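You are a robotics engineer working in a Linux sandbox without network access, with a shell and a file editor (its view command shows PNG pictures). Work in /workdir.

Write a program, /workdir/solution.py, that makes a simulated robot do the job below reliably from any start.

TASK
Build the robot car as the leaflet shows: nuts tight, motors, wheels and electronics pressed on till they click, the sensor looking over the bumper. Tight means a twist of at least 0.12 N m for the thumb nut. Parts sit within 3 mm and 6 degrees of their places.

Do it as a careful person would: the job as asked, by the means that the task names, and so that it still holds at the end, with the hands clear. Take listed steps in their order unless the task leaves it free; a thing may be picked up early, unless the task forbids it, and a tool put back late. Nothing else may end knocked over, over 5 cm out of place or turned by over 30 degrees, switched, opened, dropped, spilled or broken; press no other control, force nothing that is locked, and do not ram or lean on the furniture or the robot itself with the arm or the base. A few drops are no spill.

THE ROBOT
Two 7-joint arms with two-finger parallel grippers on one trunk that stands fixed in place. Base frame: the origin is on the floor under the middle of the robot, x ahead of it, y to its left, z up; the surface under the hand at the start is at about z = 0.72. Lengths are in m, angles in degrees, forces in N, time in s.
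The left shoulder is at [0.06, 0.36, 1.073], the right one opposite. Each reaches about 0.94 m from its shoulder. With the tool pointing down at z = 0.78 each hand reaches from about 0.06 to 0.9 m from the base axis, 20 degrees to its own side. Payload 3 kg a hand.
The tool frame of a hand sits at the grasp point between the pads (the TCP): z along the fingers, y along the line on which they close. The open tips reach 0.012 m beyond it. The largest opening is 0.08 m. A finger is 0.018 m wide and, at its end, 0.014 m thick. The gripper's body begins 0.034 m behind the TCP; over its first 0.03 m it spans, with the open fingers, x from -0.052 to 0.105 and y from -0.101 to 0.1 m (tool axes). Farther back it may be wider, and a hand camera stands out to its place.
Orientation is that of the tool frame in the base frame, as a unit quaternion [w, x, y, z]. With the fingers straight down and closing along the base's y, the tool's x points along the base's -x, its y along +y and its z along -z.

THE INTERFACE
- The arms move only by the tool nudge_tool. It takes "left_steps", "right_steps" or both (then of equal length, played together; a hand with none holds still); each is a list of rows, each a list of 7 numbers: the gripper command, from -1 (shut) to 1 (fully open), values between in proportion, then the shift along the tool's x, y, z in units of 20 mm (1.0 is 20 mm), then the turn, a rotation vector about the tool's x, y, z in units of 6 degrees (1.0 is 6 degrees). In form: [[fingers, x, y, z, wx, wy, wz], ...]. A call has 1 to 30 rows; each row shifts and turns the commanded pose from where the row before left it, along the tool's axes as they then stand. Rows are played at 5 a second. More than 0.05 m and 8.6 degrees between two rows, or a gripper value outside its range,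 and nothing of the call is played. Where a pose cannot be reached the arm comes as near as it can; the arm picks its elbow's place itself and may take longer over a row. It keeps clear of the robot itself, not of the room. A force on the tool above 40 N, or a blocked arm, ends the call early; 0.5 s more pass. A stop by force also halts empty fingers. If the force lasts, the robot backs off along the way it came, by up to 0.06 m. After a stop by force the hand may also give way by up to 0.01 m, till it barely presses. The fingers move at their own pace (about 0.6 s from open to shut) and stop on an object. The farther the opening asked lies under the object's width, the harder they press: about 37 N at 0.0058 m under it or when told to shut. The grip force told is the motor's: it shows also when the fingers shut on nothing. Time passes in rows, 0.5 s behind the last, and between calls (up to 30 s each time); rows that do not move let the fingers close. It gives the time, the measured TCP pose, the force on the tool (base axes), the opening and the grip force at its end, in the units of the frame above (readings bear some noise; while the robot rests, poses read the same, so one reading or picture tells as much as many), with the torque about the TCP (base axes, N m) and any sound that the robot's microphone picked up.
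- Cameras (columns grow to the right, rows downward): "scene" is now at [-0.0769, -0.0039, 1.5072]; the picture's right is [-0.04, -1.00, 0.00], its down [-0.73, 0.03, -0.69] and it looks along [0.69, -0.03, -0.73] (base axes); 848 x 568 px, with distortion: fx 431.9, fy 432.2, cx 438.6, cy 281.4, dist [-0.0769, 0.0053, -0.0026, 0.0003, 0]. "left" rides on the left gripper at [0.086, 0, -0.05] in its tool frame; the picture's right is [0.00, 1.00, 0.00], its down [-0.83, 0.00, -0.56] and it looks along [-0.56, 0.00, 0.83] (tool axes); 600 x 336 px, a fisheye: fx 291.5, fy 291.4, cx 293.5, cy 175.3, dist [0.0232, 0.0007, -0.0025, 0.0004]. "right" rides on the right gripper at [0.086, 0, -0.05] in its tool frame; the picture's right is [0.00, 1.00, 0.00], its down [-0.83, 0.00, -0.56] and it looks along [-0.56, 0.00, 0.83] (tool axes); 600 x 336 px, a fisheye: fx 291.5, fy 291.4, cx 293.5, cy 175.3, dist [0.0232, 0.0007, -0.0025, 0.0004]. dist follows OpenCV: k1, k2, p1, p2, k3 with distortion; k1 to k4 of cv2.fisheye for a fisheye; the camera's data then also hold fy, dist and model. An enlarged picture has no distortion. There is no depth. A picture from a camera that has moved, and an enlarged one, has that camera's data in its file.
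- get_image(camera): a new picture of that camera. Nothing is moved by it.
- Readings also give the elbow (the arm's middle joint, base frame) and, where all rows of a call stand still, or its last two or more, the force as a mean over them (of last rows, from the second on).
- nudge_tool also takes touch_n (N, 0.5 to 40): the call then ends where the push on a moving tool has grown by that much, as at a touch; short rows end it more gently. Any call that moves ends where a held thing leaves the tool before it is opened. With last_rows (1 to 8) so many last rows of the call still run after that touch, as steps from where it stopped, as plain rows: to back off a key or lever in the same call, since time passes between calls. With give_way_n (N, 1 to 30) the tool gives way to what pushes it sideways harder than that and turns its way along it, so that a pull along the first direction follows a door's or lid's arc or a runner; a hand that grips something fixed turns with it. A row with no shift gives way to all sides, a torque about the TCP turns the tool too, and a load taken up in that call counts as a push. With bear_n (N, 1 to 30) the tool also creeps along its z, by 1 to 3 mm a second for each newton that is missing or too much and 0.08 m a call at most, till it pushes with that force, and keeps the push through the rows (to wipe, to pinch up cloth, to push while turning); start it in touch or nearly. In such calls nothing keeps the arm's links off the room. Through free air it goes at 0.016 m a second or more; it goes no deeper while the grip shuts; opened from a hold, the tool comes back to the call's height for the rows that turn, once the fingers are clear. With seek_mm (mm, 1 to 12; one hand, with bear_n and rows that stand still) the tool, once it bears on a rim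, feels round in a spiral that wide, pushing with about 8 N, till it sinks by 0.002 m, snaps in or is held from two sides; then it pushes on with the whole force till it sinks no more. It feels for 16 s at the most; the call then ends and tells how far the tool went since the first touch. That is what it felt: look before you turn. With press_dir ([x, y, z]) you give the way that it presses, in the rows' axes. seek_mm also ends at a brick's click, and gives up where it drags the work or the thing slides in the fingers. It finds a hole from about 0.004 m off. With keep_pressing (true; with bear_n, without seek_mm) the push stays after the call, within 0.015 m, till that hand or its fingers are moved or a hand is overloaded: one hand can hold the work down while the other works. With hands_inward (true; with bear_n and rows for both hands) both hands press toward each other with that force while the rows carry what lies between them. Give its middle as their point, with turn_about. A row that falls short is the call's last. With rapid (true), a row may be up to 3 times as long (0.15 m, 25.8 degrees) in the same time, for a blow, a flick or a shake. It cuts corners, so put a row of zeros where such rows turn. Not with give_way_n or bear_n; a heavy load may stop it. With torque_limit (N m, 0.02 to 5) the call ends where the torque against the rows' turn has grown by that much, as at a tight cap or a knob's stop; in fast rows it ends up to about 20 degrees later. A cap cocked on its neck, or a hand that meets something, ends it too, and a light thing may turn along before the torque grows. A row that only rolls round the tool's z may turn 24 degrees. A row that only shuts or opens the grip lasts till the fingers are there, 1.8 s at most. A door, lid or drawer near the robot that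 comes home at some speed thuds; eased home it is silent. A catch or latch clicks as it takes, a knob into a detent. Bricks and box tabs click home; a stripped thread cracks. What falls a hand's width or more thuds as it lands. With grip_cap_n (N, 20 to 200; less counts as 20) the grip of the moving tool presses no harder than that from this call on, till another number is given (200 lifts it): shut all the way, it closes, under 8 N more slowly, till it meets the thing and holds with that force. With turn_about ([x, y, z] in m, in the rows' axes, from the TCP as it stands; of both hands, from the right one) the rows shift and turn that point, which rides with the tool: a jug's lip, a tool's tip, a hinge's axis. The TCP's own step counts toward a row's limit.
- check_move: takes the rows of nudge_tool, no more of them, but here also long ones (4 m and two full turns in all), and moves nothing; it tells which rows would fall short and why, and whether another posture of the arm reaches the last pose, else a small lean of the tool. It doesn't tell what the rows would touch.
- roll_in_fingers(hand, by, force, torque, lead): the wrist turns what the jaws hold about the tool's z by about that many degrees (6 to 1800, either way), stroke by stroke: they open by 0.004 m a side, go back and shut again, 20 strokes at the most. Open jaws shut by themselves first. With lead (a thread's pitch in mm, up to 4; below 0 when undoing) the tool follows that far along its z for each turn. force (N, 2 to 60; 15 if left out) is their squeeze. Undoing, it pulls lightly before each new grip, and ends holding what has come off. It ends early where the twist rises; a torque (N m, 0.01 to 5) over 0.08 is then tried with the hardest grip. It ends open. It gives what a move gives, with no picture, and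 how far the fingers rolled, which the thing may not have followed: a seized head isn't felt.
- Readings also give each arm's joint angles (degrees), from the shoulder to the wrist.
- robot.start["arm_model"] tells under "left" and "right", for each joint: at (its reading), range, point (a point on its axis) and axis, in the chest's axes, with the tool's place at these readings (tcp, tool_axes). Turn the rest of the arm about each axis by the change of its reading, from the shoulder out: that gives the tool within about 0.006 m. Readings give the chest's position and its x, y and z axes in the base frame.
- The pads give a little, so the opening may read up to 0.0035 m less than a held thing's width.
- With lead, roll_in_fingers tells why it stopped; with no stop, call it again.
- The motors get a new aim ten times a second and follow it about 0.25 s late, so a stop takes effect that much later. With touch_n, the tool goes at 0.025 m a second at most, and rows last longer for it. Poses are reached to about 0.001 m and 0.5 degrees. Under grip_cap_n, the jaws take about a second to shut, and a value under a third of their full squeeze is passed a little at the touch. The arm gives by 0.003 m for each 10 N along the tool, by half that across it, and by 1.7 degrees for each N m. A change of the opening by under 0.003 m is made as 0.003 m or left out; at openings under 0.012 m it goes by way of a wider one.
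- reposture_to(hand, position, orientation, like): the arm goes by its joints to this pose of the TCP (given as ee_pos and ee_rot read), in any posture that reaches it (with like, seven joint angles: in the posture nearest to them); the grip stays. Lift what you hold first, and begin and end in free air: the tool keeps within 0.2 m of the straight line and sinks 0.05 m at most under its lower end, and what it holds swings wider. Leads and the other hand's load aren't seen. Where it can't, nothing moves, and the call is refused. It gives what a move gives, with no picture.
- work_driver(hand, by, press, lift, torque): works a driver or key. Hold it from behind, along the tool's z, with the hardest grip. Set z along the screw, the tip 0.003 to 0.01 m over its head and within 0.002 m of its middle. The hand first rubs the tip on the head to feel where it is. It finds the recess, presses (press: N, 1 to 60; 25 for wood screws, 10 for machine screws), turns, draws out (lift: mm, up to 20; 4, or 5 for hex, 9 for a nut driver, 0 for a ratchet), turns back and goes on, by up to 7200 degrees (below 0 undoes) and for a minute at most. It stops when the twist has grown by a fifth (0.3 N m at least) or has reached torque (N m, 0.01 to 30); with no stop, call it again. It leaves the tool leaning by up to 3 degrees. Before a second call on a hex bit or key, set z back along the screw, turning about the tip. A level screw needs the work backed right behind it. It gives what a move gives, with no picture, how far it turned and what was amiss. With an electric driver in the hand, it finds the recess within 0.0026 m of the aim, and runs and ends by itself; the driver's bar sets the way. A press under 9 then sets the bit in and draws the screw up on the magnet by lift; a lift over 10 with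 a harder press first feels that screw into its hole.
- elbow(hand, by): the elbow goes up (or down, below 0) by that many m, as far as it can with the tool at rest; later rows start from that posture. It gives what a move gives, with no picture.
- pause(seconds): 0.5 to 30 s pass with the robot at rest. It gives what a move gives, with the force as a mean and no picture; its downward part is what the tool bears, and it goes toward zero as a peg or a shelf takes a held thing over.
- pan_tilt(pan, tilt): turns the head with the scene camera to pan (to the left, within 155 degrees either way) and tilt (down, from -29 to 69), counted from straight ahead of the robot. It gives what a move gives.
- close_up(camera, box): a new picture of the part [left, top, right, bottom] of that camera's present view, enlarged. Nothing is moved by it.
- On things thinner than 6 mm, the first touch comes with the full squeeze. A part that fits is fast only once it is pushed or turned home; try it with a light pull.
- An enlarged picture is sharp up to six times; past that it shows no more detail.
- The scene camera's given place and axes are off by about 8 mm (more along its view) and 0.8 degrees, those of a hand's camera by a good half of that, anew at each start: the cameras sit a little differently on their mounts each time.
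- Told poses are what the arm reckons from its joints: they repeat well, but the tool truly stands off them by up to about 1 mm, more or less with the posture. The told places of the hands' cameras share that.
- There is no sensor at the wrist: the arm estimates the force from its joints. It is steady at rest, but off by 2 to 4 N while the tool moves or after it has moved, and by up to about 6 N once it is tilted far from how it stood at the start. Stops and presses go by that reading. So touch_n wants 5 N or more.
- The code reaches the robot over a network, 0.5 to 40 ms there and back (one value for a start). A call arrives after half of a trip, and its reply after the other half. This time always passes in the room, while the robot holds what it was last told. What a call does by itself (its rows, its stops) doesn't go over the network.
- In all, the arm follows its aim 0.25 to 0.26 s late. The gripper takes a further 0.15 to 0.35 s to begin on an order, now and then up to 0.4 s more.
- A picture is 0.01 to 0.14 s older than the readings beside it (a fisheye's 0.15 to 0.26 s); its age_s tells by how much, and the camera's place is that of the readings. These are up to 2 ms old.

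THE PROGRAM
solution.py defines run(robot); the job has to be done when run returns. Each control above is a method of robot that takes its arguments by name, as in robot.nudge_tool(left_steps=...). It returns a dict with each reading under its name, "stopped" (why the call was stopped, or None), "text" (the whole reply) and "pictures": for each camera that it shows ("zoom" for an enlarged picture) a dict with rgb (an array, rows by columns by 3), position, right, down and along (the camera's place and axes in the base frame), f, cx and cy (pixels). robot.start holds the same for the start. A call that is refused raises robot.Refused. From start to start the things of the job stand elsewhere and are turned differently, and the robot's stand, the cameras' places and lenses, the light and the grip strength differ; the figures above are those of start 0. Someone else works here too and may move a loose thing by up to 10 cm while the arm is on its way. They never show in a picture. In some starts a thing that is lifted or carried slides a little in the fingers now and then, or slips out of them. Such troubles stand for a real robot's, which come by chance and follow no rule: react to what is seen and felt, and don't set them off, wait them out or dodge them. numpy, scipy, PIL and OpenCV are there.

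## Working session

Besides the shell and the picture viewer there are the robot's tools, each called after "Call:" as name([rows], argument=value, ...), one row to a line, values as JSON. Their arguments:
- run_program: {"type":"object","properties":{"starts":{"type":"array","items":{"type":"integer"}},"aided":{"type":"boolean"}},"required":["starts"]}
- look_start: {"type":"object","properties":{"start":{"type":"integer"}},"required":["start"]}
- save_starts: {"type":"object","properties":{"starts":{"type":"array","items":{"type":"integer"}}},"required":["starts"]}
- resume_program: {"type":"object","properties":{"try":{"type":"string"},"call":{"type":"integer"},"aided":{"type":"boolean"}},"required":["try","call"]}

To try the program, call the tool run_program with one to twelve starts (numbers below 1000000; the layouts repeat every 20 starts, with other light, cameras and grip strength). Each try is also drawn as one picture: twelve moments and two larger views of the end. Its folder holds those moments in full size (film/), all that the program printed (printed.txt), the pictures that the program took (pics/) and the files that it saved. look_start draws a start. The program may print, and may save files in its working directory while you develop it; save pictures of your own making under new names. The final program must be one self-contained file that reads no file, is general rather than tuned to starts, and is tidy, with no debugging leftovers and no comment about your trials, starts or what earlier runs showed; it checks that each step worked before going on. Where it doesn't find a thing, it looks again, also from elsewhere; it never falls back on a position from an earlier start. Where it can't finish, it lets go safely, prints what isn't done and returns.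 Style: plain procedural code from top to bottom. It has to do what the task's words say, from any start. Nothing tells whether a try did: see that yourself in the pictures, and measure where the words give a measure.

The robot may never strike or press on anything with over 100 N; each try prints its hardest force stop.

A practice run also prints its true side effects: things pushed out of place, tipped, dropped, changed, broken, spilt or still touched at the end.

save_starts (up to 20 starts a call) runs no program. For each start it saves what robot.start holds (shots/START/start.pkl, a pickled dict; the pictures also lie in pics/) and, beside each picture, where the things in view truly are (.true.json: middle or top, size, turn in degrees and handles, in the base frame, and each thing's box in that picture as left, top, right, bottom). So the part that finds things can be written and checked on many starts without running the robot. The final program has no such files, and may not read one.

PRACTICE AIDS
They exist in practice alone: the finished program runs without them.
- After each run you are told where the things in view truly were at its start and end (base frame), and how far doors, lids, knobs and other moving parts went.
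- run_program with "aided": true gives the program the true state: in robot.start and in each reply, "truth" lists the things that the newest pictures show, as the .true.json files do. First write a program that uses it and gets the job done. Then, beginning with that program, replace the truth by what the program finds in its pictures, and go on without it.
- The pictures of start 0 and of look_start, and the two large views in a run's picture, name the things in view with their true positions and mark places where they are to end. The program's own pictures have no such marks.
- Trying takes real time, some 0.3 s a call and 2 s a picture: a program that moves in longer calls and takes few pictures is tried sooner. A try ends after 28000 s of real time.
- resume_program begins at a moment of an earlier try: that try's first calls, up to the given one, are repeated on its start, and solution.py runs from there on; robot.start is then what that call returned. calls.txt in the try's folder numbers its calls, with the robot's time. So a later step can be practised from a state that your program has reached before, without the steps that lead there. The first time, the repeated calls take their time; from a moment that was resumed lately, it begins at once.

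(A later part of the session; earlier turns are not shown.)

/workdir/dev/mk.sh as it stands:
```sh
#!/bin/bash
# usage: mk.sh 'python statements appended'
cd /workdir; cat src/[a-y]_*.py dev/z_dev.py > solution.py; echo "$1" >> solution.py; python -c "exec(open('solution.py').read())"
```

View /tmp/s.png

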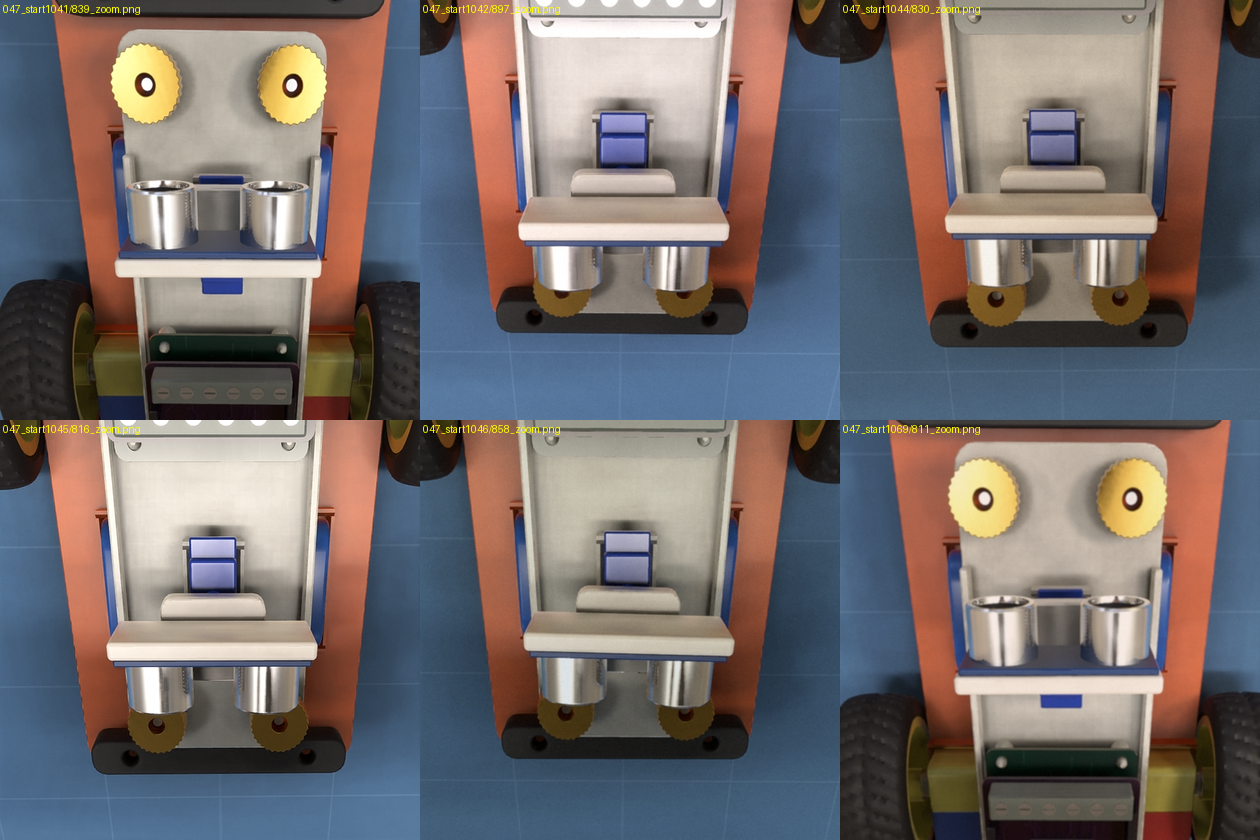

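```bash
cd /workdir; for r in 1041 1069; do echo == $r; awk '{d=$2-p; p=$2; if($4=="close_up") printf "\n%s c ", $1; else printf "%.1f ", d}' runs/047_start$r/calls.txt | awk 'NF>14'; done
```

```text
== 1041
349 c 2.9 1.4 2.1 1.3 1.5 2.5 8.3 1.1 1.1 7.7 1.1 8.1 1.2 1.1 7.9 1.1 1.1 7.9 1.1 1.1 1.1 8.7 1.1 8.3 1.1 1.1 1.1 8.5 1.2 1.1 8.3 1.1 1.1 1.1 7.9 1.1 1.1 1.1 1.1 8.1 1.1 1.1 8.2 1.1 1.1 1.1 8.3 1.1 1.1 1.1 1.1 7.9 1.1 1.1 8.7 1.1 1.1 1.9 2.7 1.3 1.9 1.9 1.9 1.5 2.0 1.7 
434 c 2.1 1.2 1.1 1.8 2.1 1.3 1.9 2.5 1.1 1.1 1.2 7.8 1.2 1.1 8.3 1.1 1.1 1.1 8.3 1.1 1.1 7.9 1.1 1.1 1.2 8.1 1.1 1.1 1.1 1.1 8.5 1.1 1.1 1.1 8.1 1.1 8.7 8.1 1.1 8.3 8.3 1.1 1.2 1.1 1.1 7.9 1.1 1.1 7.9 1.1 1.1 1.1 1.1 9.0 1.1 1.1 1.1 1.1 8.3 1.2 1.1 1.0 1.2 1.7 2.9 1.5 2.3 1.1 8.5 1.9 1.1 1.5 1.3 1.9 1.0 1.5 1.9 1.7 
528 c 2.2 1.9 2.1 1.3 1.3 2.5 1.1 1.2 1.0 8.2 1.1 1.1 7.9 8.1 1.1 7.7 1.1 1.1 8.5 1.1 1.1 1.1 8.3 1.1 1.1 8.7 1.1 1.1 1.1 8.3 1.1 1.2 8.1 1.1 1.1 1.1 1.1 7.9 1.1 1.1 1.1 8.7 1.1 1.1 1.1 1.1 8.1 1.1 1.2 8.3 8.1 1.1 8.1 1.9 1.9 1.5 1.7 1.7 2.7 1.5 1.9 1.7 
606 c 2.4 1.4 2.1 1.3 1.3 2.5 8.3 1.1 1.1 7.9 8.1 1.1 1.1 1.2 8.4 1.1 8.1 7.7 1.1 1.1 8.5 1.1 1.1 8.2 8.9 1.1 8.5 1.1 1.1 8.3 8.5 1.1 1.2 1.1 8.1 1.1 1.1 1.1 1.1 7.5 1.1 1.1 8.4 1.1 1.1 1.9 1.3 1.3 1.5 1.9 0.9 1.5 1.9 2.0 
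679 c 2.2 1.1 1.1 1.1 1.4 2.1 3.9 2.1 2.1 2.1 2.1 1.5 1.9 1.7 
== 1069
362 c 2.3 1.8 2.1 1.3 2.1 2.5 1.1 8.3 1.1 1.1 1.2 1.1 8.3 8.7 8.3 1.1 1.1 8.1 1.1 7.9 1.1 8.5 8.3 1.1 1.1 8.3 1.1 8.8 1.1 1.1 1.1 8.1 1.1 1.1 1.1 8.1 1.1 7.5 1.1 1.1 1.1 1.1 7.7 1.1 1.1 8.7 1.1 1.9 0.9 1.3 1.3 1.7 1.0 1.5 1.9 1.8 
438 c 2.5 1.8 2.1 1.3 1.5 2.5 8.1 1.1 1.1 1.1 8.8 1.1 8.1 8.3 1.1 1.1 1.2 8.2 1.1 8.0 1.1 1.1 8.1 1.1 1.1 8.1 1.1 8.5 1.1 1.1 1.1 8.1 1.1 8.2 8.2 1.1 1.2 7.8 1.2 8.1 8.3 1.1 1.1 1.9 1.9 1.6 1.7 1.8 1.2 1.5 1.8 1.8 
507 c 2.4 1.7 2.2 1.3 1.5 2.5 8.1 8.1 8.1 1.1 1.1 8.1 1.1 1.1 7.9 8.5 8.1 1.1 1.1 1.1 8.4 8.8 1.1 1.1 8.3 1.1 1.1 1.1 1.1 8.3 1.1 1.1 7.8 8.1 9.1 1.1 1.1 8.9 1.1 1.1 1.9 1.1 1.5 1.3 1.9 1.2 1.5 1.9 1.7 
573 c 2.4 1.8 2.1 1.3 1.9 2.5 1.1 8.5 1.1 1.2 1.1 8.1 1.1 8.4 1.1 8.1 8.5 1.1 8.3 8.3 1.1 1.1 7.9 1.1 1.1 1.1 1.1 8.1 1.1 1.1 1.1 8.3 1.1 1.1 8.1 1.1 1.1 1.2 8.3 1.1 1.1 8.1 1.1 8.1 1.1 1.1 1.1 1.1 7.9 1.1 1.1 1.9 0.8 1.5 1.3 1.1 1.2 1.7 1.0 1.3 1.9 1.7 
682 c 2.5 1.1 1.1 1.1 1.9 2.1 2.1 2.1 2.1 2.1 1.7 1.9 1.7 
```

```bash
cd /workdir; for r in 1041 1069; do echo == $r; awk '{d=$2-p; p=$2; if($4=="close_up") printf "\n%s c ", $1; else printf "%.1f ", d}' runs/047_start$r/calls.txt | awk 'NF>6 && NF<20'; done; grep -h "40 N\|above 40" runs/04[2-4]*/log.txt | cut -c1-260 | head -20
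```

```text
== 1041
33 c 4.7 4.5 2.1 1.9 3.7 
54 c 2.7 1.1 1.1 2.1 2.1 2.1 2.1 1.7 1.9 1.9 
100 c 2.9 1.1 1.6 2.1 2.1 2.1 2.1 1.5 1.9 2.0 
127 c 2.8 1.1 1.1 2.5 2.1 2.1 2.1 2.1 2.1 1.9 1.8 
155 c 2.7 2.4 2.1 2.1 2.1 2.1 2.1 2.0 1.9 1.7 
182 c 2.5 1.1 2.3 2.1 1.9 2.0 1.9 
206 c 2.3 2.1 2.1 1.9 1.9 1.9 
230 c 2.2 1.1 5.4 2.1 1.9 1.9 1.9 
253 c 2.4 5.1 2.1 1.9 1.9 1.9 
275 c 2.2 1.1 5.4 2.1 1.9 1.9 1.9 
299 c 2.1 5.3 2.1 1.3 2.0 1.9 
316 c 3.8 1.1 1.1 1.1 1.2 2.0 
326 c 3.1 2.7 2.1 1.5 1.9 1.7 
679 c 2.2 1.1 1.1 1.1 1.4 2.1 3.9 2.1 2.1 2.1 2.1 1.5 1.9 1.7 
710 c 2.6 2.2 2.1 2.1 2.1 2.1 1.5 1.9 1.7 
738 c 3.0 2.2 2.0 2.2 2.1 2.1 2.1 1.9 1.7 
766 c 3.3 1.1 1.1 1.9 2.1 2.1 2.1 2.1 1.8 1.9 1.7 
== 1069
33 c 4.1 4.1 2.1 1.9 4.0 
51 c 3.1 1.3 1.9 5.8 1.2 3.9 
70 c 2.3 2.1 2.2 2.1 2.1 2.1 1.3 1.9 1.9 
95 c 2.6 1.1 1.1 2.0 2.1 2.1 2.1 2.1 1.5 1.9 1.9 
125 c 2.6 2.5 2.1 2.1 2.1 2.1 2.1 2.1 1.5 2.0 1.9 
154 c 3.3 1.1 2.5 2.1 2.1 2.1 2.1 2.2 1.5 1.9 1.7 
181 c 2.2 1.2 1.1 1.1 1.1 2.3 2.1 1.5 1.9 1.9 
209 c 2.7 1.1 1.1 1.1 2.1 2.2 1.5 1.8 2.0 
235 c 2.1 5.3 2.1 1.9 1.9 1.9 
258 c 2.5 5.3 2.2 1.5 1.9 1.9 
275 c 3.3 1.1 1.1 1.1 0.9 
283 c 2.3 5.3 2.1 1.3 2.0 1.6 
301 c 3.4 1.1 1.1 1.1 1.1 1.5 
311 c 2.3 1.1 1.1 1.1 5.3 2.1 1.9 1.9 1.9 
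339 c 3.1 2.7 2.1 1.9 1.9 1.7 
429 c 3.1 1.1 1.1 1.1 1.5 
653 c 2.5 1.5 2.1 2.1 2.1 2.1 2.0 1.9 1.7 
674 c 3.3 1.1 1.1 1.1 2.0 
682 c 2.5 1.1 1.1 1.1 1.9 2.1 2.1 2.1 2.1 2.1 1.7 1.9 1.7 
712 c 3.1 1.1 2.1 2.1 2.1 2.2 2.0 1.6 1.9 1.7 
739 c 3.3 1.1 1.9 2.1 2.1 2.1 2.1 1.5 2.0 1.7 
   #616 nudge {} [-66.09  17.72  47.8 ] F[-0.1  0.1  0.7] M[0.0, -0.04, -0.07] w16.9 g20.2 stopped in row 2: the force on the tool passed its limit at 40 N (the readings are from after the stop); the commanded pose is now the measured one
   #616 nudge {} [-73.33  16.05  42.3 ] F[-1.1  0.4  2.1] M[-0.1, -0.1, 0.15] w22.4 g0.0 stopped in row 24: the force on the tool passed its limit at 40 N (the readings are from after the stop); the commanded pose is now the measured one
   #438 nudge {} [-73.08  11.87  42.  ] F[-4.5  0.8  1.3] M[0.01, -0.38, 0.06] w17.3 g10.6 stopped in row 9: the force on the tool passed its limit at 40 N (the readings are from after the stop); the commanded pose is now the measured one
```

```bash
cd /workdir; sed -n 80,200p dev/z_dev.py
```

```text
        m = apply(p, SHAPES[kind]['middle']); print('  lying', kind, 'at', apply(inv(CAR()), m).round(), 'up', p[2, :3], 'lean %.0f' % lean_of(p), agr(3, kind, p), truth_near(m, 15), '%.0fs' % (time.time() - t0))
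    return p
traced('plan_shove', lambda r, t: print('  shove', t['kind'], r[0], lw(r[1]), 'by', r[2].round()))
traced('plan_relay', lambda r, t, g: r and print('  relay', t['kind'], r[0], 'lean %.0f>%.0f' % (lean_of(t['pose']), lean_of(upright(t['kind'], r[3]))), 'tool %.0f>%.0f' % (180 - lean_of(t['pose'] @ r[1]), 180 - lean_of(r[3] @ r[1])), 'w', r[2], 'to', v6(inv(CAR()) @ r[3])[:3].round()))
traced('way_out', lambda r, t: r is not None and print('  way out', r))
traced('feel_plate', lambda r, h, car: print('  feel', h, '%.2f' % r, 'seen %.2f' % car[2, 3]))
_carry = carry
def carry(hand, thing, goal):
    DEV['slip'] = SLIPS.pop(DEV['step'], None) if 'goal' in DEV else None
    try: return _carry(hand, thing, goal)
    finally: DEV['slip'] = None
_play = play
def play(hand, rows, **options):
    if DEV.get('slip') is not None:
        k = int(DEV.pop('slip') * (len(rows) - 3)); w = held_by(hand)['width']
        rows = rows[:k] + [[row(min(w + 6, 80))[0]] + r[1:] for r in rows[k:k + 3]] + [row(min(w + 6, 80))] + [row(0)] * 4
        print('  FORCED SLIP')
    return _play(hand, rows, **options)
SLIPS = {}
_insert = insert
def insert(hand, thing, seat, *a, **k):
    DEV['goal'] = seat
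    try: return _insert(hand, thing, seat, *a, **k)
    finally: DEV.pop('goal')
traced('calibrate', lambda r: print('  car', v6(now['things'][0]['pose']), 'mat', v6(inv(now['things'][0]['pose']) @ now['mat']), *[f"\n  {c} mount {v6(now['mount'][c])}" for c in now['mount']]))
traced('find_parts', lambda r: print('  parts', '; '.join(f"{t['kind']} {v6(inv(CAR()) @ pose_of(t))[[0, 1, 5]].round().astype(int)}" for t in now['things'] if not t['fast'])))
def restore(robot, path):
    S = pickle.load(open(path, 'rb')); now.update(joints={}, parked={}); now.update(S['now'], robot=robot); DEV['calls'] = S['calls']; remember(robot.start)
def run(robot):
    try:
        if RESUME: restore(robot, RESUME)
        else:
            begin(robot); survey()
        for k in range(FIRST, LAST):
            if k in SKIP: continue
            checkpoint(k); DEV['step'] = k
            try: do_step(*STEPS[k])
            except Defeat as e:
                if not GO_ON: raise
                print('DEFEAT', k, e); builtins.print('DEFEAT', k, e); clear_hands(); SKIP.update({0: (2,), 1: (3,), 15: (18,), 16: (17,), 10: range(11, 19)}.get(k, ()))
        checkpoint(LAST)
        if LAST == 19: clear_hands()
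        if EXTRA: EXTRA()
    except Exception as e: print(traceback.format_exc()[-900:]); builtins.print('EXCEPTION at step', DEV['step'], e)
    flush()
SKIP, GO_ON = set(), True
RESUME, FIRST, LAST, VERBOSE, KEEP, EXTRA, CUT = None, 0, 19, 1, True, None, 400
_screw_down = screw_down
def screw_down(hand, nut, seat, grip):
    global call
    plain = call
    def logged(control, **a):
        r = plain(control, **a)
        rows = a.get(hand + '_steps', [])
        print(f"      s#{DEV['calls']} n{len(rows)} {step_between(seat @ grip, now['tool'][hand]).round(1)} J{now['joints'][hand]} F{np.round(r[hand + '_ft_force'], 0)} w{now['width'][hand]:.1f}")
        return r
    if SCREWLOG: call = logged
    try: return _screw_down(hand, nut, seat, grip)
    finally: call = plain
SCREWLOG = False
```

```bash
cd /workdir; dev/mk.sh 'KEEP=False; SCREWLOG=True'; df -h /workdir | tail -1
```

```text
/dev/vda        252G   13G   70G  15% /
```

Call:
run_program(starts=[1043,1051,1061,1072,1075,1050])

```text
start 1043: the program ran to its end; ended at 7326 s after 2051 calls; force stops 0; side effects: none; picture: runs/048_start1043/film.png
truly, at the start (base frame, m): battery pack middle [0.622, 0.145, 0.749], turned -90.0 degrees; bumper bar middle [0.477, 0.115, 0.747], turned -90.0 degrees; upper deck middle [0.545, -0.378, 0.749], turned -90.0 degrees; deck spacer middle [0.622, 0.065, 0.753], turned -90.0 degrees; deck spacer middle [0.592, 0.02, 0.753], turned -90.0 degrees; deck spacer middle [0.562, 0.065, 0.753], turned -90.0 degrees; deck spacer middle [0.532, 0.02, 0.753], turned -90.0 degrees; red banded motor middle [0.712, 0.075, 0.751], turned -90.0 degrees; car wheel middle [0.711, 0.158, 0.773], turned -180.0 degrees; blue banded motor middle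 [0.712, -0.295, 0.751], turned -90.0 degrees; car wheel middle [0.711, -0.378, 0.773], turned 0.0 degrees; thumb nut middle [0.485, -0.032, 0.745], turned -90.0 degrees; thumb nut middle [0.485, -0.084, 0.745], turned -90.0 degrees; thumb nut middle [0.485, -0.136, 0.745], turned -90.0 degrees; thumb nut middle [0.485, -0.188, 0.745], turned -90.0 degrees; control board middle [0.602, -0.28, 0.752], turned -90.0 degrees
truly, at the end (base frame, m): battery pack middle [0.601, -0.11, 0.777], turned -90.0 degrees; bumper bar middle [0.544, -0.11, 0.775], turned -90.0 degrees; upper deck middle [0.638, -0.11, 0.803], turned -90.0 degrees; deck spacer middle [0.71, -0.129, 0.781], turned -105.0 degrees; deck spacer middle [0.71, -0.091, 0.781], turned -75.0 degrees; deck spacer middle [0.565, -0.129, 0.781], turned -164.0 degrees; deck spacer middle [0.566, -0.09, 0.781], turned -166.0 degrees; red banded motor middle [0.679, -0.072, 0.779], turned -90.0 degrees; car wheel middle [0.66, -0.045, 0.779], turned 0.0 degrees; blue banded motor middle [0.679, -0.148, 0.779], turned -90.0 degrees; car wheel middle [0.66, -0.174, 0.779], turned 1.0 degrees; thumb nut middle [0.485, -0.032, 0.745], turned -90.0 degrees; thumb nut middle [0.571, -0.028, 0.749], turned -124.0 degrees; thumb nut middle [0.566, -0.128, 0.803], turned -177.0 degrees; thumb nut middle [0.485, -0.188, 0.745], turned -90.0 degrees; control board middle [0.664, -0.11, 0.812], turned -90.0 degrees
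DEFEAT 11 the nut could not be mounted
DEFEAT 12 the nut could not be mounted
DEFEAT 13 the nut could not be mounted

start 1051: the program ran to its end; ended at 1875 s after 800 calls; force stops 0; side effects: none; picture: runs/048_start1051/film.png
truly, at the start (base frame, m): battery pack middle [0.622, 0.145, 0.749], turned -90.0 degrees; bumper bar middle [0.477, 0.115, 0.747], turned -90.0 degrees; upper deck middle [0.545, -0.378, 0.749], turned -90.0 degrees; deck spacer middle [0.622, 0.065, 0.753], turned -90.0 degrees; deck spacer middle [0.592, 0.02, 0.753], turned -90.0 degrees; deck spacer middle [0.562, 0.065, 0.753], turned -90.0 degrees; deck spacer middle [0.532, 0.02, 0.753], turned -90.0 degrees; red banded motor middle [0.712, 0.075, 0.751], turned -90.0 degrees; car wheel middle [0.711, 0.158, 0.773], turned -180.0 degrees; blue banded motor middle [0.712, -0.295, 0.751], turned -90.0 degrees; car wheel middle [0.711, -0.378, 0.773], turned 0.0 degrees; thumb nut middle [0.485, -0.032, 0.745], turned -90.0 degrees; thumb nut middle [0.485, -0.084, 0.745], turned -90.0 degrees; thumb nut middle [0.485, -0.136, 0.745], turned -90.0 degrees; thumb nut middle [0.485, -0.188, 0.745], turned -90.0 degrees; control board middle [0.602, -0.28, 0.752], turned -90.0 degrees
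truly, at the end (base frame, m): battery pack middle [0.601, -0.11, 0.777], turned -90.0 degrees; bumper bar middle [0.544, -0.11, 0.775], turned -90.0 degrees; upper deck middle [0.638, -0.109, 0.803], turned -90.0 degrees; deck spacer middle [0.71, -0.129, 0.781], turned -106.0 degrees; deck spacer middle [0.71, -0.091, 0.781], turned -77.0 degrees; deck spacer middle [0.566, -0.129, 0.781], turned -165.0 degrees; deck spacer middle [0.566, -0.091, 0.781], turned -165.0 degrees; red banded motor middle [0.68, -0.071, 0.779], turned -90.0 degrees; car wheel middle [0.66, -0.045, 0.779], turned 180.0 degrees; blue banded motor middle [0.68, -0.147, 0.779], turned -90.0 degrees; car wheel middle [0.66, -0.174, 0.779], turned 1.0 degrees; thumb nut middle [0.566, -0.09, 0.803], turned 168.0 degrees; thumb nut middle [0.71, -0.09, 0.803], turned 128.0 degrees; thumb nut middle [0.71, -0.128, 0.803], turned -179.0 degrees; thumb nut middle [0.566, -0.128, 0.803], turned 179.0 degrees; control board middle [0.664, -0.109, 0.812], turned -90.0 degrees

start 1061: the program ran to its end; ended at 1768 s after 777 calls; force stops 0; side effects: none; picture: runs/048_start1061/film.png
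truly, at the start (base frame, m): battery pack middle [0.622, 0.145, 0.749], turned -90.0 degrees; bumper bar middle [0.477, 0.115, 0.747], turned -90.0 degrees; upper deck middle [0.545, -0.378, 0.749], turned -90.0 degrees; deck spacer middle [0.622, 0.065, 0.753], turned -90.0 degrees; deck spacer middle [0.592, 0.02, 0.753], turned -90.0 degrees; deck spacer middle [0.562, 0.065, 0.753], turned -90.0 degrees; deck spacer middle [0.532, 0.02, 0.753], turned -90.0 degrees; red banded motor middle [0.712, 0.075, 0.751], turned -90.0 degrees; car wheel middle [0.711, 0.158, 0.773], turned -180.0 degrees; blue banded motor middle [0.712, -0.295, 0.751], turned -90.0 degrees; car wheel middle [0.711, -0.378, 0.773], turned 0.0 degrees; thumb nut middle [0.485, -0.032, 0.745], turned -90.0 degrees; thumb nut middle [0.485, -0.084, 0.745], turned -90.0 degrees; thumb nut middle [0.485, -0.136, 0.745], turned -90.0 degrees; thumb nut middle [0.485, -0.188, 0.745], turned -90.0 degrees; control board middle [0.602, -0.28, 0.752], turned -90.0 degrees
truly, at the end (base frame, m): battery pack middle [0.601, -0.11, 0.777], turned -90.0 degrees; bumper bar middle [0.544, -0.11, 0.775], turned -90.0 degrees; upper deck middle [0.638, -0.109, 0.803], turned -90.0 degrees; deck spacer middle [0.71, -0.128, 0.781], turned -107.0 degrees; deck spacer middle [0.71, -0.09, 0.781], turned -76.0 degrees; deck spacer middle [0.566, -0.129, 0.781], turned -152.0 degrees; deck spacer middle [0.566, -0.091, 0.781], turned -165.0 degrees; red banded motor middle [0.679, -0.072, 0.779], turned -90.0 degrees; car wheel middle [0.66, -0.045, 0.779], turned 179.0 degrees; blue banded motor middle [0.68, -0.148, 0.779], turned -90.0 degrees; car wheel middle [0.66, -0.174, 0.779], turned 1.0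 degrees; thumb nut middle [0.566, -0.091, 0.803], turned 149.0 degrees; thumb nut middle [0.71, -0.091, 0.803], turned 130.0 degrees; thumb nut middle [0.71, -0.129, 0.803], turned 175.0 degrees; thumb nut middle [0.566, -0.129, 0.803], turned 179.0 degrees; control board middle [0.664, -0.109, 0.812], turned -90.0 degrees

start 1072: the program ran to its end; ended at 1920 s after 838 calls; force stops 0; side effects: none; picture: runs/048_start1072/film.png
truly, at the start (base frame, m): battery pack middle [0.722, 0.145, 0.749], turned -90.0 degrees; bumper bar middle [0.577, 0.115, 0.747], turned -90.0 degrees; upper deck middle [0.645, -0.378, 0.749], turned -90.0 degrees; deck spacer middle [0.722, 0.065, 0.753], turned -90.0 degrees; deck spacer middle [0.692, 0.02, 0.753], turned -90.0 degrees; deck spacer middle [0.662, 0.065, 0.753], turned -90.0 degrees; deck spacer middle [0.632, 0.02, 0.753], turned -90.0 degrees; red banded motor middle [0.812, 0.075, 0.751], turned -90.0 degrees; car wheel middle [0.811, 0.158, 0.773], turned -180.0 degrees; blue banded motor middle [0.812, -0.295, 0.751], turned -90.0 degrees; car wheel middle [0.811, -0.378, 0.773], turned 0.0 degrees; thumb nut middle [0.585, -0.032, 0.745], turned -90.0 degrees; thumb nut middle [0.585, -0.084, 0.745], turned -90.0 degrees; thumb nut middle [0.585, -0.136, 0.745], turned -90.0 degrees; thumb nut middle [0.585, -0.188, 0.745], turned -90.0 degrees; control board middle [0.702, -0.28, 0.752], turned -90.0 degrees
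truly, at the end (base frame, m): battery pack middle [0.7, -0.11, 0.777], turned -90.0 degrees; bumper bar middle [0.643, -0.11, 0.775], turned -90.0 degrees; upper deck middle [0.738, -0.109, 0.803], turned -90.0 degrees; deck spacer middle [0.666, -0.129, 0.781], turned -29.0 degrees; deck spacer middle [0.81, -0.091, 0.781], turned -60.0 degrees; deck spacer middle [0.666, -0.091, 0.781], turned -150.0 degrees; deck spacer middle [0.81, -0.128, 0.781], turned -105.0 degrees; red banded motor middle [0.779, -0.071, 0.779], turned -89.0 degrees; car wheel middle [0.759, -0.045, 0.779], turned -180.0 degrees; blue banded motor middle [0.78, -0.147, 0.779], turned -90.0 degrees; car wheel middle [0.76, -0.174, 0.779], turned 1.0 degrees; thumb nut middle [0.666, -0.091, 0.803], turned 158.0 degrees; thumb nut middle [0.81, -0.09, 0.803], turned -149.0 degrees; thumb nut middle [0.81, -0.128, 0.803], turned 179.0 degrees; thumb nut middle [0.666, -0.129, 0.803], turned -180.0 degrees; control board middle [0.764, -0.109, 0.812], turned -90.0 degrees

start 1075: the program ran to its end; ended at 1781 s after 784 calls; force stops 0; side effects: none; picture: runs/048_start1075/film.png
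truly, at the start (base frame, m): battery pack middle [0.722, 0.145, 0.749], turned -90.0 degrees; bumper bar middle [0.577, 0.115, 0.747], turned -90.0 degrees; upper deck middle [0.645, -0.378, 0.749], turned -90.0 degrees; deck spacer middle [0.722, 0.065, 0.753], turned -90.0 degrees; deck spacer middle [0.692, 0.02, 0.753], turned -90.0 degrees; deck spacer middle [0.662, 0.065, 0.753], turned -90.0 degrees; deck spacer middle [0.632, 0.02, 0.753], turned -90.0 degrees; red banded motor middle [0.812, 0.075, 0.751], turned -90.0 degrees; car wheel middle [0.811, 0.158, 0.773], turned 180.0 degrees; blue banded motor middle [0.812, -0.295, 0.751], turned -90.0 degrees; car wheel middle [0.811, -0.378, 0.773], turned 0.0 degrees; thumb nut middle [0.585, -0.032, 0.745], turned -90.0 degrees; thumb nut middle [0.585, -0.084, 0.745], turned -90.0 degrees; thumb nut middle [0.585, -0.136, 0.745], turned -90.0 degrees; thumb nut middle [0.585, -0.188, 0.745], turned -90.0 degrees; control board middle [0.702, -0.28, 0.752], turned -90.0 degrees
truly, at the end (base frame, m): battery pack middle [0.7, -0.11, 0.777], turned -90.0 degrees; bumper bar middle [0.644, -0.11, 0.775], turned -90.0 degrees; upper deck middle [0.738, -0.109, 0.803], turned -90.0 degrees; deck spacer middle [0.666, -0.129, 0.781], turned -27.0 degrees; deck spacer middle [0.81, -0.09, 0.781], turned -74.0 degrees; deck spacer middle [0.665, -0.091, 0.781], turned -151.0 degrees; deck spacer middle [0.81, -0.128, 0.781], turned -105.0 degrees; red banded motor middle [0.779, -0.071, 0.779], turned -89.0 degrees; car wheel middle [0.759, -0.045, 0.779], turned -180.0 degrees; blue banded motor middle [0.78, -0.147, 0.779], turned -90.0 degrees; car wheel middle [0.76, -0.174, 0.779], turned 2.0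 degrees; thumb nut middle [0.666, -0.091, 0.803], turned 156.0 degrees; thumb nut middle [0.81, -0.09, 0.803], turned -153.0 degrees; thumb nut middle [0.81, -0.128, 0.803], turned -180.0 degrees; thumb nut middle [0.666, -0.129, 0.803], turned -179.0 degrees; control board middle [0.764, -0.109, 0.812], turned -90.0 degrees

start 1050: the program ran to its end; ended at 1970 s after 867 calls; force stops 0; side effects: none; picture: runs/048_start1050/film.png
truly, at the start (base frame, m): battery pack middle [0.572, 0.095, 0.749], turned -90.0 degrees; bumper bar middle [0.427, 0.065, 0.747], turned -90.0 degrees; upper deck middle [0.495, -0.428, 0.749], turned -90.0 degrees; deck spacer middle [0.572, 0.015, 0.753], turned -90.0 degrees; deck spacer middle [0.542, -0.03, 0.753], turned -90.0 degrees; deck spacer middle [0.512, 0.015, 0.753], turned -90.0 degrees; deck spacer middle [0.482, -0.03, 0.753], turned -90.0 degrees; red banded motor middle [0.662, 0.025, 0.751], turned -90.0 degrees; car wheel middle [0.661, 0.108, 0.773], turned -180.0 degrees; blue banded motor middle [0.662, -0.345, 0.751], turned -90.0 degrees; car wheel middle [0.661, -0.428, 0.773], turned 0.0 degrees; thumb nut middle [0.435, -0.082, 0.745], turned -90.0 degrees; thumb nut middle [0.435, -0.134, 0.745], turned -90.0 degrees; thumb nut middle [0.435, -0.186, 0.745], turned -90.0 degrees; thumb nut middle [0.435, -0.238, 0.745], turned -90.0 degrees; control board middle [0.552, -0.33, 0.752], turned -90.0 degrees
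truly, at the end (base frame, m): battery pack middle [0.551, -0.161, 0.777], turned -90.0 degrees; bumper bar middle [0.494, -0.161, 0.775], turned -89.0 degrees; upper deck middle [0.587, -0.159, 0.803], turned -90.0 degrees; deck spacer middle [0.66, -0.178, 0.781], turned -105.0 degrees; deck spacer middle [0.659, -0.14, 0.781], turned -76.0 degrees; deck spacer middle [0.516, -0.179, 0.781], turned 173.0 degrees; deck spacer middle [0.515, -0.141, 0.781], turned -180.0 degrees; red banded motor middle [0.629, -0.121, 0.779], turned -89.0 degrees; car wheel middle [0.609, -0.095, 0.779], turned -180.0 degrees; blue banded motor middle [0.63, -0.197, 0.779], turned -89.0 degrees; car wheel middle [0.61, -0.224, 0.779], turned 1.0 degrees; thumb nut middle [0.516, -0.141, 0.803], turned 150.0 degrees; thumb nut middle [0.66, -0.14, 0.803], turned 119.0 degrees; thumb nut middle [0.66, -0.178, 0.803], turned -179.0 degrees; thumb nut middle [0.516, -0.179, 0.803], turned -176.0 degrees; control board middle [0.614, -0.159, 0.812], turned -90.0 degrees
```

```bash
cd /workdir; awk '/== state 11 /{f=1} /== state 12 /{f=0} f' runs/048_start1043/log.txt | grep -v "^      s#" | cut -c1-230 | head -70; grep "== state" runs/048_start1043/log.txt | sed -n 11,20p
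```

```text
== state 11 at call 382 t=767.4
  measure chassis [ 0.19  0.05 -0.21 -0.02 -0.09 -0.02] [0.55, 0.38]
  measure nut [-1.28 -0.42  1.23 -0.18 -0.34 -0.  ] [0.58, 0.57]
   #391 nudge {'touch_n': 9} [-147.21   24.87  -11.9 ] F[0.5 1.3 0.6] M[0.15, 0.17, 0.18] w27.4 g0.1 
  held nut [-0.16  0.28  0.18  0.04  0.01 -0.02] [0.55] w16.9 
  took nut right facing 120 tilt 0 at [ 0.  0. 15.] stretch 431
   #394 nudge {} [-117.41   63.49   19.63   -0.43   -0.05   68.34] F[-0.8  1.7  0.3] M[0.01, -0.04, 0.06] w0.0 g22.2 stopped in row 16: the held thing left the tool; the commanded pose is now the measured one
nut: the nut slipped out of the fingers
  parts board [ -29 -170    0]; shield [-129 -170    0]; servo [-81 285   0]; sensor [-87 232  91]; nut [-146   78    0]; nut [-146  -78    0]; nut [-146  -26    0]; nut [-58  82   0]
  lying nut NONE at [-58.  82.  -8.] [] 24s
  lying nut NONE at [55. 83. -8.] [] 16s
   #413 repos {'position': [0.4, -0.4899, 1.033], 'orientation': [0, 0, 1, 0], 'like': [-6.0, -31.4, -14.7, 154.4, -9.2, 56.5, -13.6]} [-230.73 -380.56  265.3 ] F[-1.5  1.5  1.4] M[0.05, 0.03, 0.02] w79.5 g0.0 
  lying nut NONE at [ 27. 150.  -8.] [] 11s
  lying nut NONE at [-40. 178.  -8.] [] 9s
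  lying nut NONE at [-107.  150.   -8.] [] 10s
   #433 repos {'position': [0.4, 0.4901, 1.033], 'orientation': [0, 0, 1, 0], 'like': [-7.3, -31.1, -13.4, 154.4, -8.3, 56.3, -14.2]} [-231.96  599.34  264.6 ] F[-0.6  2.4  1. ] M[-0.23, 0.11, 0.12] w80.0 g0.0 
  lying nut NONE at [-135.   83.   -8.] [] 10s
  lying nut NONE at [-107.   16.   -8.] [] 13s
  lying nut NONE at [-40. -12.  -8.] [] 19s
  lying nut NONE at [28. 16. -8.] [] 19s
  measure chassis [ 0.08  0.47 -0.99 -0.29 -0.1  -0.38] [0.54, 0.4]
  measure FAILED nut [0.12]
nut: the nut is not where it was
  parts board [ -29 -170    0]; shield [-129 -170    0]; servo [-81 285   0]; sensor [-87 232  91]; nut [-146   78    0]; nut [-146  -78    0]; nut [-146  -26    0]; nut [-58  82   0]
  lying nut NONE at [-58.  82.  -8.] [] 25s
  lying nut NONE at [37. 82. -8.] [] 14s
   #481 repos {'position': [0.4, -0.4899, 1.033], 'orientation': [0, 0, 1, 0], 'like': [-6.0, -31.4, -14.7, 154.4, -9.2, 56.5, -13.6]} [-231.13 -380.56  265.2 ] F[-0.9 -0.5  1. ] M[0.36, 0.1, 0.07] w80.0 g0.0 
  lying nut NONE at [  9. 149.  -8.] [] 8s
  lying nut NONE at [-58. 177.  -8.] [] 8s
  lying nut NONE at [-125.  149.   -8.] [] 9s
   #501 repos {'position': [0.4, 0.4901, 1.033], 'orientation': [0, 0, 1, 0], 'like': [-7.3, -31.1, -13.4, 154.4, -8.3, 56.3, -14.2]} [-231.56  599.34  264.6 ] F[0.1 1.7 0.8] M[0.03, 0.02, -0.22] w80.0 g0.1 
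  lying nut NONE at [-153.   82.   -8.] [] 9s
  lying nut NONE at [-125.   15.   -8.] [] 11s
  lying nut NONE at [-58. -13.  -8.] [] 16s
  lying nut NONE at [10. 15. -8.] [] 20s
  measure chassis [-0.09 -0.25  0.42 -0.03 -0.06  0.31] [0.57, 0.43]
  measure FAILED nut [0.12]
nut: the nut is not where it was
  parts board [ -29 -170    0]; shield [-129 -170    0]; servo [-81 285   0]; sensor [-87 232  91]; nut [-146   78    0]; nut [-146  -78    0]; nut [-146  -26    0]; nut [-58  82   0]
  lying nut NONE at [-58.  82.  -8.] [] 44s
  lying nut NONE at [37. 82. -8.] [] 17s
   #550 repos {'position': [0.4, -0.4899, 1.033], 'orientation': [0, 0, 1, 0], 'like': [-6.0, -31.4, -14.7, 154.4, -9.2, 56.5, -13.6]} [-231.23 -380.96  264.6 ] F[-0.5  0.9  1.2] M[0.03, 0.06, 0.08] w80.0 g0.1 
  lying nut NONE at [  9. 149.  -8.] [] 13s
  lying nut NONE at [-58. 177.  -8.] [] 12s
  lying nut NONE at [-125.  149.   -8.] [] 15s
   #570 repos {'position': [0.4, 0.4901, 1.033], 'orientation': [0, 0, 1, 0], 'like': [-7.3, -31.1, -13.4, 154.4, -8.3, 56.3, -14.2]} [-231.76  599.64  265.3 ] F[0.1 2.4 1.1] M[-0.19, 0.26, -0.14] w80.0 g0.0 
  lying nut NONE at [-153.   82.   -8.] [] 10s
  lying nut NONE at [-125.   15.   -8.] [] 23s
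  lying nut NONE at [-58. -13.  -8.] [] 19s
  lying nut NONE at [ 9. 15. -8.] [] 18s
  measure chassis [ 0.11 -0.48 -0.4  -0.13 -0.1  -0.07] [0.57, 0.4]
  measure FAILED nut [0.14]
nut: the nut is not where it was
  parts board [ -29 -170    0]; shield [-129 -170    0]; servo [-81 285   0]; sensor [-87 232  91]; nut [-146   78    0]; nut [-146  -78    0]; nut [-146  -26    0]; nut [-58  82   0]
  lying nut NONE at [-58.  82.  -8.] [] 37s
  lying nut NONE at [37. 82. -8.] [] 21s
   #619 repos {'position': [0.4, -0.4899, 1.033], 'orientation': [0, 0, 1, 0], 'like': [-6.0, -31.4, -14.7, 154.4, -9.2, 56.5, -13.6]} [-231.53 -380.86  265.5 ] F[-0.7  0.4  0.1] M[0.1, -0.05, 0.14] w80.0 g0.1 
  lying nut NONE at [  9. 149.  -8.] [] 10s
  lying nut NONE at [-58. 177.  -8.] [] 10s
  lying nut NONE at [-125.  149.   -8.] [] 11s
   #639 repos {'position': [0.4, 0.4901, 1.033], 'orientation': [0, 0, 1, 0], 'like': [-7.3, -31.1, -13.4, 154.4, -8.3, 56.3, -14.2]} [-232.16  599.34  265.3 ] F[-0.8  1.   1.5] M[0.03, 0.15, -0.05] w80.0 g0.1 
  lying nut NONE at [-153.   82.   -8.] [] 12s
  lying nut NONE at [-125.   15.   -8.] [] 14s
  lying nut NONE at [-58. -13.  -8.] [] 22s
  lying nut NONE at [ 9. 15. -8.] [] 24s
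  measure chassis [-0.15  0.35  0.14 -0.06 -0.1   0.09] [0.58, 0.41]
  measure FAILED nut [0.13]
nut: the nut is not where it was
  parts board [ -29 -170    0]; shield [-129 -170    0]; servo [-81 285   0]; sensor [-87 232  91]; nut [-146   78    0]; nut [-146  -78    0]; nut [-146  -26    0]; nut [-58  82   0]
  lying nut NONE at [-58.  82.  -8.] [] 24s
== state 10 at call 354 t=717.6
== state 11 at call 382 t=767.4
== state 12 at call 875 t=2844.6
== state 13 at call 1363 t=5007.6
== state 14 at call 1847 t=6868.3
== state 15 at call 1935 t=7098.7
== state 16 at call 1967 t=7162.6
== state 17 at call 1997 t=7218.9
== state 18 at call 2023 t=7265.7
== state 19 at call 2050 t=7320.5
```

```bash
cd /workdir; sed -n 160,422p src/d_find.py; ls runs/048_start1043/ov | sed -n '/^03[89]/,/^041/p' | tr '\n' ' '; python dev/sheet.py /tmp/s.png 4 400 $(ls runs/048_start1043/ov/040[0-9]_[lr]_11.jpg runs/048_start1043/ov/04[5-6]*_[lr]_11.jpg | sed -n '1,3p;$p')
```

```text
    x, y, _ = apply(inv(now["mat"]), points).T
    beside = np.max([MAT[0] - x, x - MAT[1], MAT[2] - y, y - MAT[3]], axis=0) > MAT_RIM + margin
    return mat_height() - MAT_OVER_TABLE * beside


def over_floor(shape, pose):
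    points = apply(pose, shape["points"])
    return (points[:, 2] - floor_at(points)).min()


def overview():
    """Two pictures of the mat's halves from the head."""
    return [snap("scene", apply(now["mat"], box(-205, 165, -30 * side, 350 * side, 0, 48)), 0) for side in (1, -1)]


def faced(kind, pose):
    """Of the poses in which the part looks the same, the one that is turned most like the car. A wheel stands with
    its hub toward the car."""
    period = PARTS[kind]["period"]
    local = inv(now["mat"]) @ pose
    heading = turn_of(local)[2] + 180 * (kind == "wheel" and local[1, 3] < 0)
    return pose @ about("z", -period * np.round(heading / period))


def unexplained(view, kind, margin):
    """The places within margin of the mat where the part's colour shows and belongs to no known thing."""
    shape, part = SHAPES[kind], PARTS[kind]
    height = part["stands"] + shape["middle"][2]
    free = np.zeros(view["rgb"].shape[:2], np.uint8)
    region = level(outline(MAT[0] - margin, MAT[1] - 5, MAT[2] - margin, MAT[3] + margin), height)
    cv2.fillConvexPoly(free, project(view, apply(now["mat"], region)).astype(np.int32), 1)
    view["blockers"] = blockers()
    for other, pose, _ in view["blockers"]:
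        free[silhouette(view, other, pose)] = 0
    mask = colour_mask(view, part["colour"]) & (cv2.erode(free, np.ones((5, 5))) > 0)
    spots = colour_spots(mask, shape["radius"] / pixel_size(view, shape, now["mat"]), 6)
    return [ray_point(view, spot, floor_at(ray_point(view, spot, mat_height() + height)) + height) for spot in spots]


def shows(view, kind, pose):
    """How well a head picture shows a part of that kind in that pose; 0 where the colours are wrong."""
    shape, part = SHAPES[kind], PARTS[kind]
    inside = silhouette(view, shape, pose)
    wanted = [(part["colour"], part["share"])] + [(part.get("band"), 0.04)] * ("band" in part)
    coloured = all(colour_mask(view, colour)[inside].sum() > share * inside.sum() for colour, share in wanted)
    framed = in_picture(view, project(view, apply(pose, shape["points"]))).mean()
    return agreement(view, shape, pose) * framed * coloured


def find_standing(views, kind, margin):
    """The best sighting of an upright part of that kind that is not a known thing, or None."""
    shape, found, spread = SHAPES[kind], [(SHOWN, None)], (5, 5, 0.3, 0.1, 0.1, 4)
    for view in views:
        for middle in unexplained(view, kind, margin):
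            guesses = [frame(middle) @ turn @ frame(-shape["middle"]) for turn in headings(kind)]
            pose = locate(view, shape, guesses, spread, 5 + shape["radius"] / 2, 4)[1]
            turned = locate(view, shape, [pose @ frame(shape["middle"] * (2, 2, 0), UP * 180)], spread, 8)[1]
            found += [(shows(view, kind, pose), faced(kind, pose)) for pose in (pose, turned)
                      if not among(pose, now["things"][1:])]
    return max(found, key=lambda f: f[0])[1]


def loose(kind=None):
    """The known parts that are not on the car, of one kind or of all."""
    return [thing for thing in now["things"] if not thing["fast"] and kind in (None, thing["kind"])]


def missing(kind):
    return COUNT.get(kind, 1) - sum(thing["kind"] == kind for thing in now["things"])


def note(kind, pose):
    if pose is not None:
        now["things"].append(dict(kind=kind, pose=pose, on=None, fast=False))
    return pose is not None


def forget(things):
    now["things"] = [thing for thing in now["things"] if not any(thing is other for other in things)]


def among(pose, things):
    return any(norm((pose - pose_of(thing))[:3, 3]) < 12 for thing in things)


def still_there(views, thing):
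    shape = SHAPES[thing["kind"]]
    views = [dict(view, blockers=blockers(thing)) for view in views]
    poses = [fit([view], shape, pose_of(thing), (2, 2, 0.3, 0.1, 0.1, 1), 2) for view in views]
    return any(shows(view, thing["kind"], pose) > SHOWN for view, pose in zip(views, poses))


def find_parts():
    """Finds from the head the parts that are not on the car and not where they were, and gives the pictures. A part
    that the head makes out nowhere is taken to be where it was."""
    views = overview()
    unseen = [thing for thing in loose() if not still_there(views, thing)]
    forget(unseen)
    for margin, kind in itertools.product((10, 120), list(PARTS)[1:]):
        while missing(kind) and note(kind, find_standing(views, kind, margin)):
            pass
    for thing in unseen:
        if missing(thing["kind"]) and not among(pose_of(thing), loose(thing["kind"])):
            now["things"].append(thing)
    if not now["holders"]:
        now["holders"] = [(SHAPES[PARTS[thing["kind"]]["holder"]], thing["pose"]) for thing in loose()
                          if "holder" in PARTS[thing["kind"]]]
    return views


# ---------------------------------------------------------------- finding a part that has fallen

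def look_round(point, reach):
    """Pictures from three sides of all within reach of the point."""
    x, y, _ = apply(inv(now["mat"]), point)
    spot = apply(now["mat"], (min(x, MAT[1] - 20), y, max(108 + reach / 2, CLEARANCE + 12)))
    hand = min(HANDS, key=lambda hand: stretch(hand, placed(DOWN, spot)))
    off, heading = twist(hand, placed(DOWN, spot))
    top = mat_height() + skyline(None)[tuple(cells(point))] + 30
    now["opening"][hand], views = 80, []
    for turn in (-100, 0, 100):
        travel(hand, within_reach(hand, frame(spot, UP * (heading - off + turn)) @ DOWN @ frame((10, 0, 0))))
        views.append(look(hand, rod(*point[:2], [(mat_height(), reach), (top, reach)]), margin=0))
    return views


def all_turns(kind):
    """Orientations about 15 degrees apart that cover all ways in which the part can lie."""
    k = np.arange(180) + 0.5
    leans = [about("z", 137.508 * i) @ about("y", np.degrees(np.arccos(1 - i / 90))) for i in k]
    if kind == "wheel":
        return [lean @ about("x", 90) for lean in leans]
    return [lean @ about("z", spin) for lean in leans for spin in range(0, PARTS[kind]["period"], 15)]


def colours_of(kind):
    return [PARTS[kind][key] for key in ("colour", "band", "also") if key in PARTS[kind]]


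def likeness(view, kind, point):
    """The view as a coarse map of how likely each pixel shows that part, from -1 to 1. What has the colour of a known
    thing, where that thing is, does not count."""
    likely = np.full(view["rgb"].shape[:2], 0.4)
    for shape, pose, _ in view["blockers"][1:]:
        likely[silhouette(view, shape, pose)] = -0.3
    for backdrop in ("mat", "plate", "wood"):
        likely[colour_mask(view, backdrop)] = -1
    mask = np.any([colour_mask(view, colour) for colour in colours_of(kind)], axis=0)
    for thing in now["things"]:
        inside = cv2.dilate(np.uint8(silhouette(view, SHAPES[thing["kind"]], pose_of(thing))), np.ones((7, 7))) > 0
        mask &= ~(inside & np.any([colour_mask(view, colour) for colour in colours_of(thing["kind"])], axis=0))
    for finger in view["blockers"][-2:]:
        mask[silhouette(view, *finger[:2])] = False
    cv2.drawContours(likely, cv2.findContours(np.uint8(mask), cv2.RETR_EXTERNAL, cv2.CHAIN_APPROX_SIMPLE)[0], -1, 1, -1)
    scale = 20 * pixel_size(view, SHAPES[kind], frame(point)) / SHAPES[kind]["radius"]
    image = cv2.resize(likely.astype(np.float32), None, fx=scale, fy=scale, interpolation=cv2.INTER_AREA)
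    return dict(view, image=image, f=view["f"] * scale, centre=(view["centre"] + 0.5) * scale - 0.5)


def likely_places(maps, shape, point, reach, count):
    """The places round the point where all maps show a blob of the shape's size."""
    span = np.arange(-reach, reach + 1, 3)
    grid = np.array(list(itertools.product(span, span, range(-15, 120, 3)))) + np.r_[point[:2], mat_height()]
    score = 0
    for view in maps:
        dense = cv2.GaussianBlur(np.pad(np.maximum(view["image"], 0), 1), (0, 0), 8, borderType=cv2.BORDER_CONSTANT)
        columns, rows = np.clip(project(view, grid) + 1.5, 0, np.array(dense.shape[::-1]) - 1).astype(int).T
        score = score + np.sqrt(dense[rows, columns])
    for _ in range(count):
        yield grid[score.argmax()]
        score[norm(grid - grid[score.argmax()], axis=1) < shape["radius"]] = 0


def match_silhouettes(maps, shape, turns, middle):
    """Each of those orientations at the place near the middle where it covers the likeliest pixels, best first."""
    shifts = np.array(list(itertools.product(range(-10, 11), repeat=3))) * shape["radius"] / 16
    windows = []
    for view in maps:
        centre = project(view, middle)
        patch = cv2.warpAffine(view["image"], np.c_[np.eye(2), 45 - centre], (91, 91))
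        template = dict(view, image=np.zeros((51, 51)), centre=view["centre"] + 25 - centre)
        columns, rows = np.clip(project(view, middle + shifts) - centre + 20.5, 0, 40).astype(int).T
        windows.append((patch, template, rows * 41 + columns))
    found = []
    for turn in turns:
        pose = frame(middle) @ turn @ frame(-shape["middle"])
        score = sum(cv2.matchTemplate(patch, np.float32(silhouette(template, shape, pose)), cv2.TM_CCORR).take(at)
                    for patch, template, at in windows)
        found.append((score.max(), frame(shifts[score.argmax()]) @ pose))
    return [pose for _, pose in sorted(found, key=lambda f: -f[0])]


def fit_freely(views, shape, pose):
    """The fit from that pose, as (how much of the shape's edges shows, their usual agreement, the pose)."""
    for distance in (shape["radius"] / 7, 1.5):
        pose = fit(views, shape, pose, (20,) * 6, distance)
    matches = [edge_matches(view, shape, pose) for view in views]
    usual = np.median([match.sum() / max(len(match), 50) for match in matches])
    possible = usual > 0.25 and over_floor(shape, pose) > -4
    return (np.concatenate(matches) - 0.25).sum() * possible, usual * possible, pose


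def find_lying(views, kind, point, reach):
    """The pose of a part near the point, however it lies, or None. Each good fit is also tried flipped and tilted."""
    shape, found, pivot = SHAPES[kind], [], frame(SHAPES[kind]["points"].mean(0))
    maps = [likeness(view, kind, point) for view in views]
    others = [np.eye(4)] + [about(axis, angle) for axis in "xyz" for angle in (-25, 25, -90, 90, 180)]

    def best_of(poses):
        return max((fit_freely(views, shape, pose) for pose in poses), key=lambda f: f[0])

    for middle in likely_places(maps, shape, point, reach, 3):
        best = best_of(match_silhouettes(maps, shape, all_turns(kind), middle)[:25])
        for _ in range(2 * (best[0] > 0)):
            best = best_of(best[2] @ pivot @ turn @ inv(pivot) for turn in others)
        found.append(best)
        if best[1] > 0.55:
            break
    _, usual, pose = max(found, key=lambda f: f[0])
    return at_rest(kind, upright(kind, pose)) if usual > 0.45 else None


def upright(kind, pose):
    """Of the poses in which a round or reversible part looks the same, the most upright."""
    if kind in ("spacer", "bumper") and lean_of(pose) > 90:
        pose = pose @ frame(2 * SHAPES[kind]["middle"], (180, 0, 0))
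    x, y, z = pose[2, :3]
    if kind == "wheel":
        return pose @ about("y", np.degrees(np.arctan2(x, z)))
    return pose @ about("z", np.degrees(np.arctan2(y, x))) if PARTS[kind]["period"] == 1 else faced(kind, pose)


def at_rest(kind, pose):
    """The pose made level and set on the floor, if it is nearly so."""
    pose = levelled(pose, pose[2, 3]) if lean_of(pose) < 3 else pose
    over = over_floor(SHAPES[kind], pose)
    return lifted(pose, -over) if over < 2.5 else pose


def inspect(kind, point):
    """Looks from close by for a part of that kind, other than the known ones, round the point. Its pose, or None."""
    point, reach = np.r_[point[:2], mat_height() + 20], 50 + SHAPES[kind]["radius"] / 2
    return find_lying(look_round(point, reach), kind, point, reach)


def find_again(kind, lost):
    """Finds the parts anew, and with care the one of that kind that gave trouble: where the head makes out such a part,
    where it was last, where its colour shows, and round about."""
    last = [] if lost is None else [apply(pose_of(lost), SHAPES[kind]["middle"])]
    forget([lost])
    others = loose(kind)
    views = find_parts()
    sighted = [thing for thing in loose(kind) if not among(thing["pose"], others)]
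    forget(sighted)
    leads = [thing["pose"][:3, 3] for thing in sighted] + last
    leads += [middle for view in views for middle in unexplained(view, kind, 120)[:2]]
    leads += [point + way for point in last for way in level(circle(0, 0, 95)[::4], 0)]
    while leads and missing(kind):
        note(kind, inspect(kind, leads[0]))
        leads = [lead for lead in leads if norm((lead - leads[0])[:2]) > 30]
    now["things"] += sighted[:missing(kind)]
    if not loose(kind):
        raise Defeat(f"the {kind} was not found")
0380_r_10.jpg 0382_r_10.jpg 0384_r_11.jpg 0386_r_11.jpg 0388_r_11.jpg 0390_r_11.jpg 0393_r_11.jpg 0397_s_11.jpg 0398_s_11.jpg 0399_s_11.jpg 0401_r_11.jpg 0403_r_11.jpg 0405_r_11.jpg 0407_r_11.jpg 0409_r_11.jpg 0411_r_11.jpg 
```

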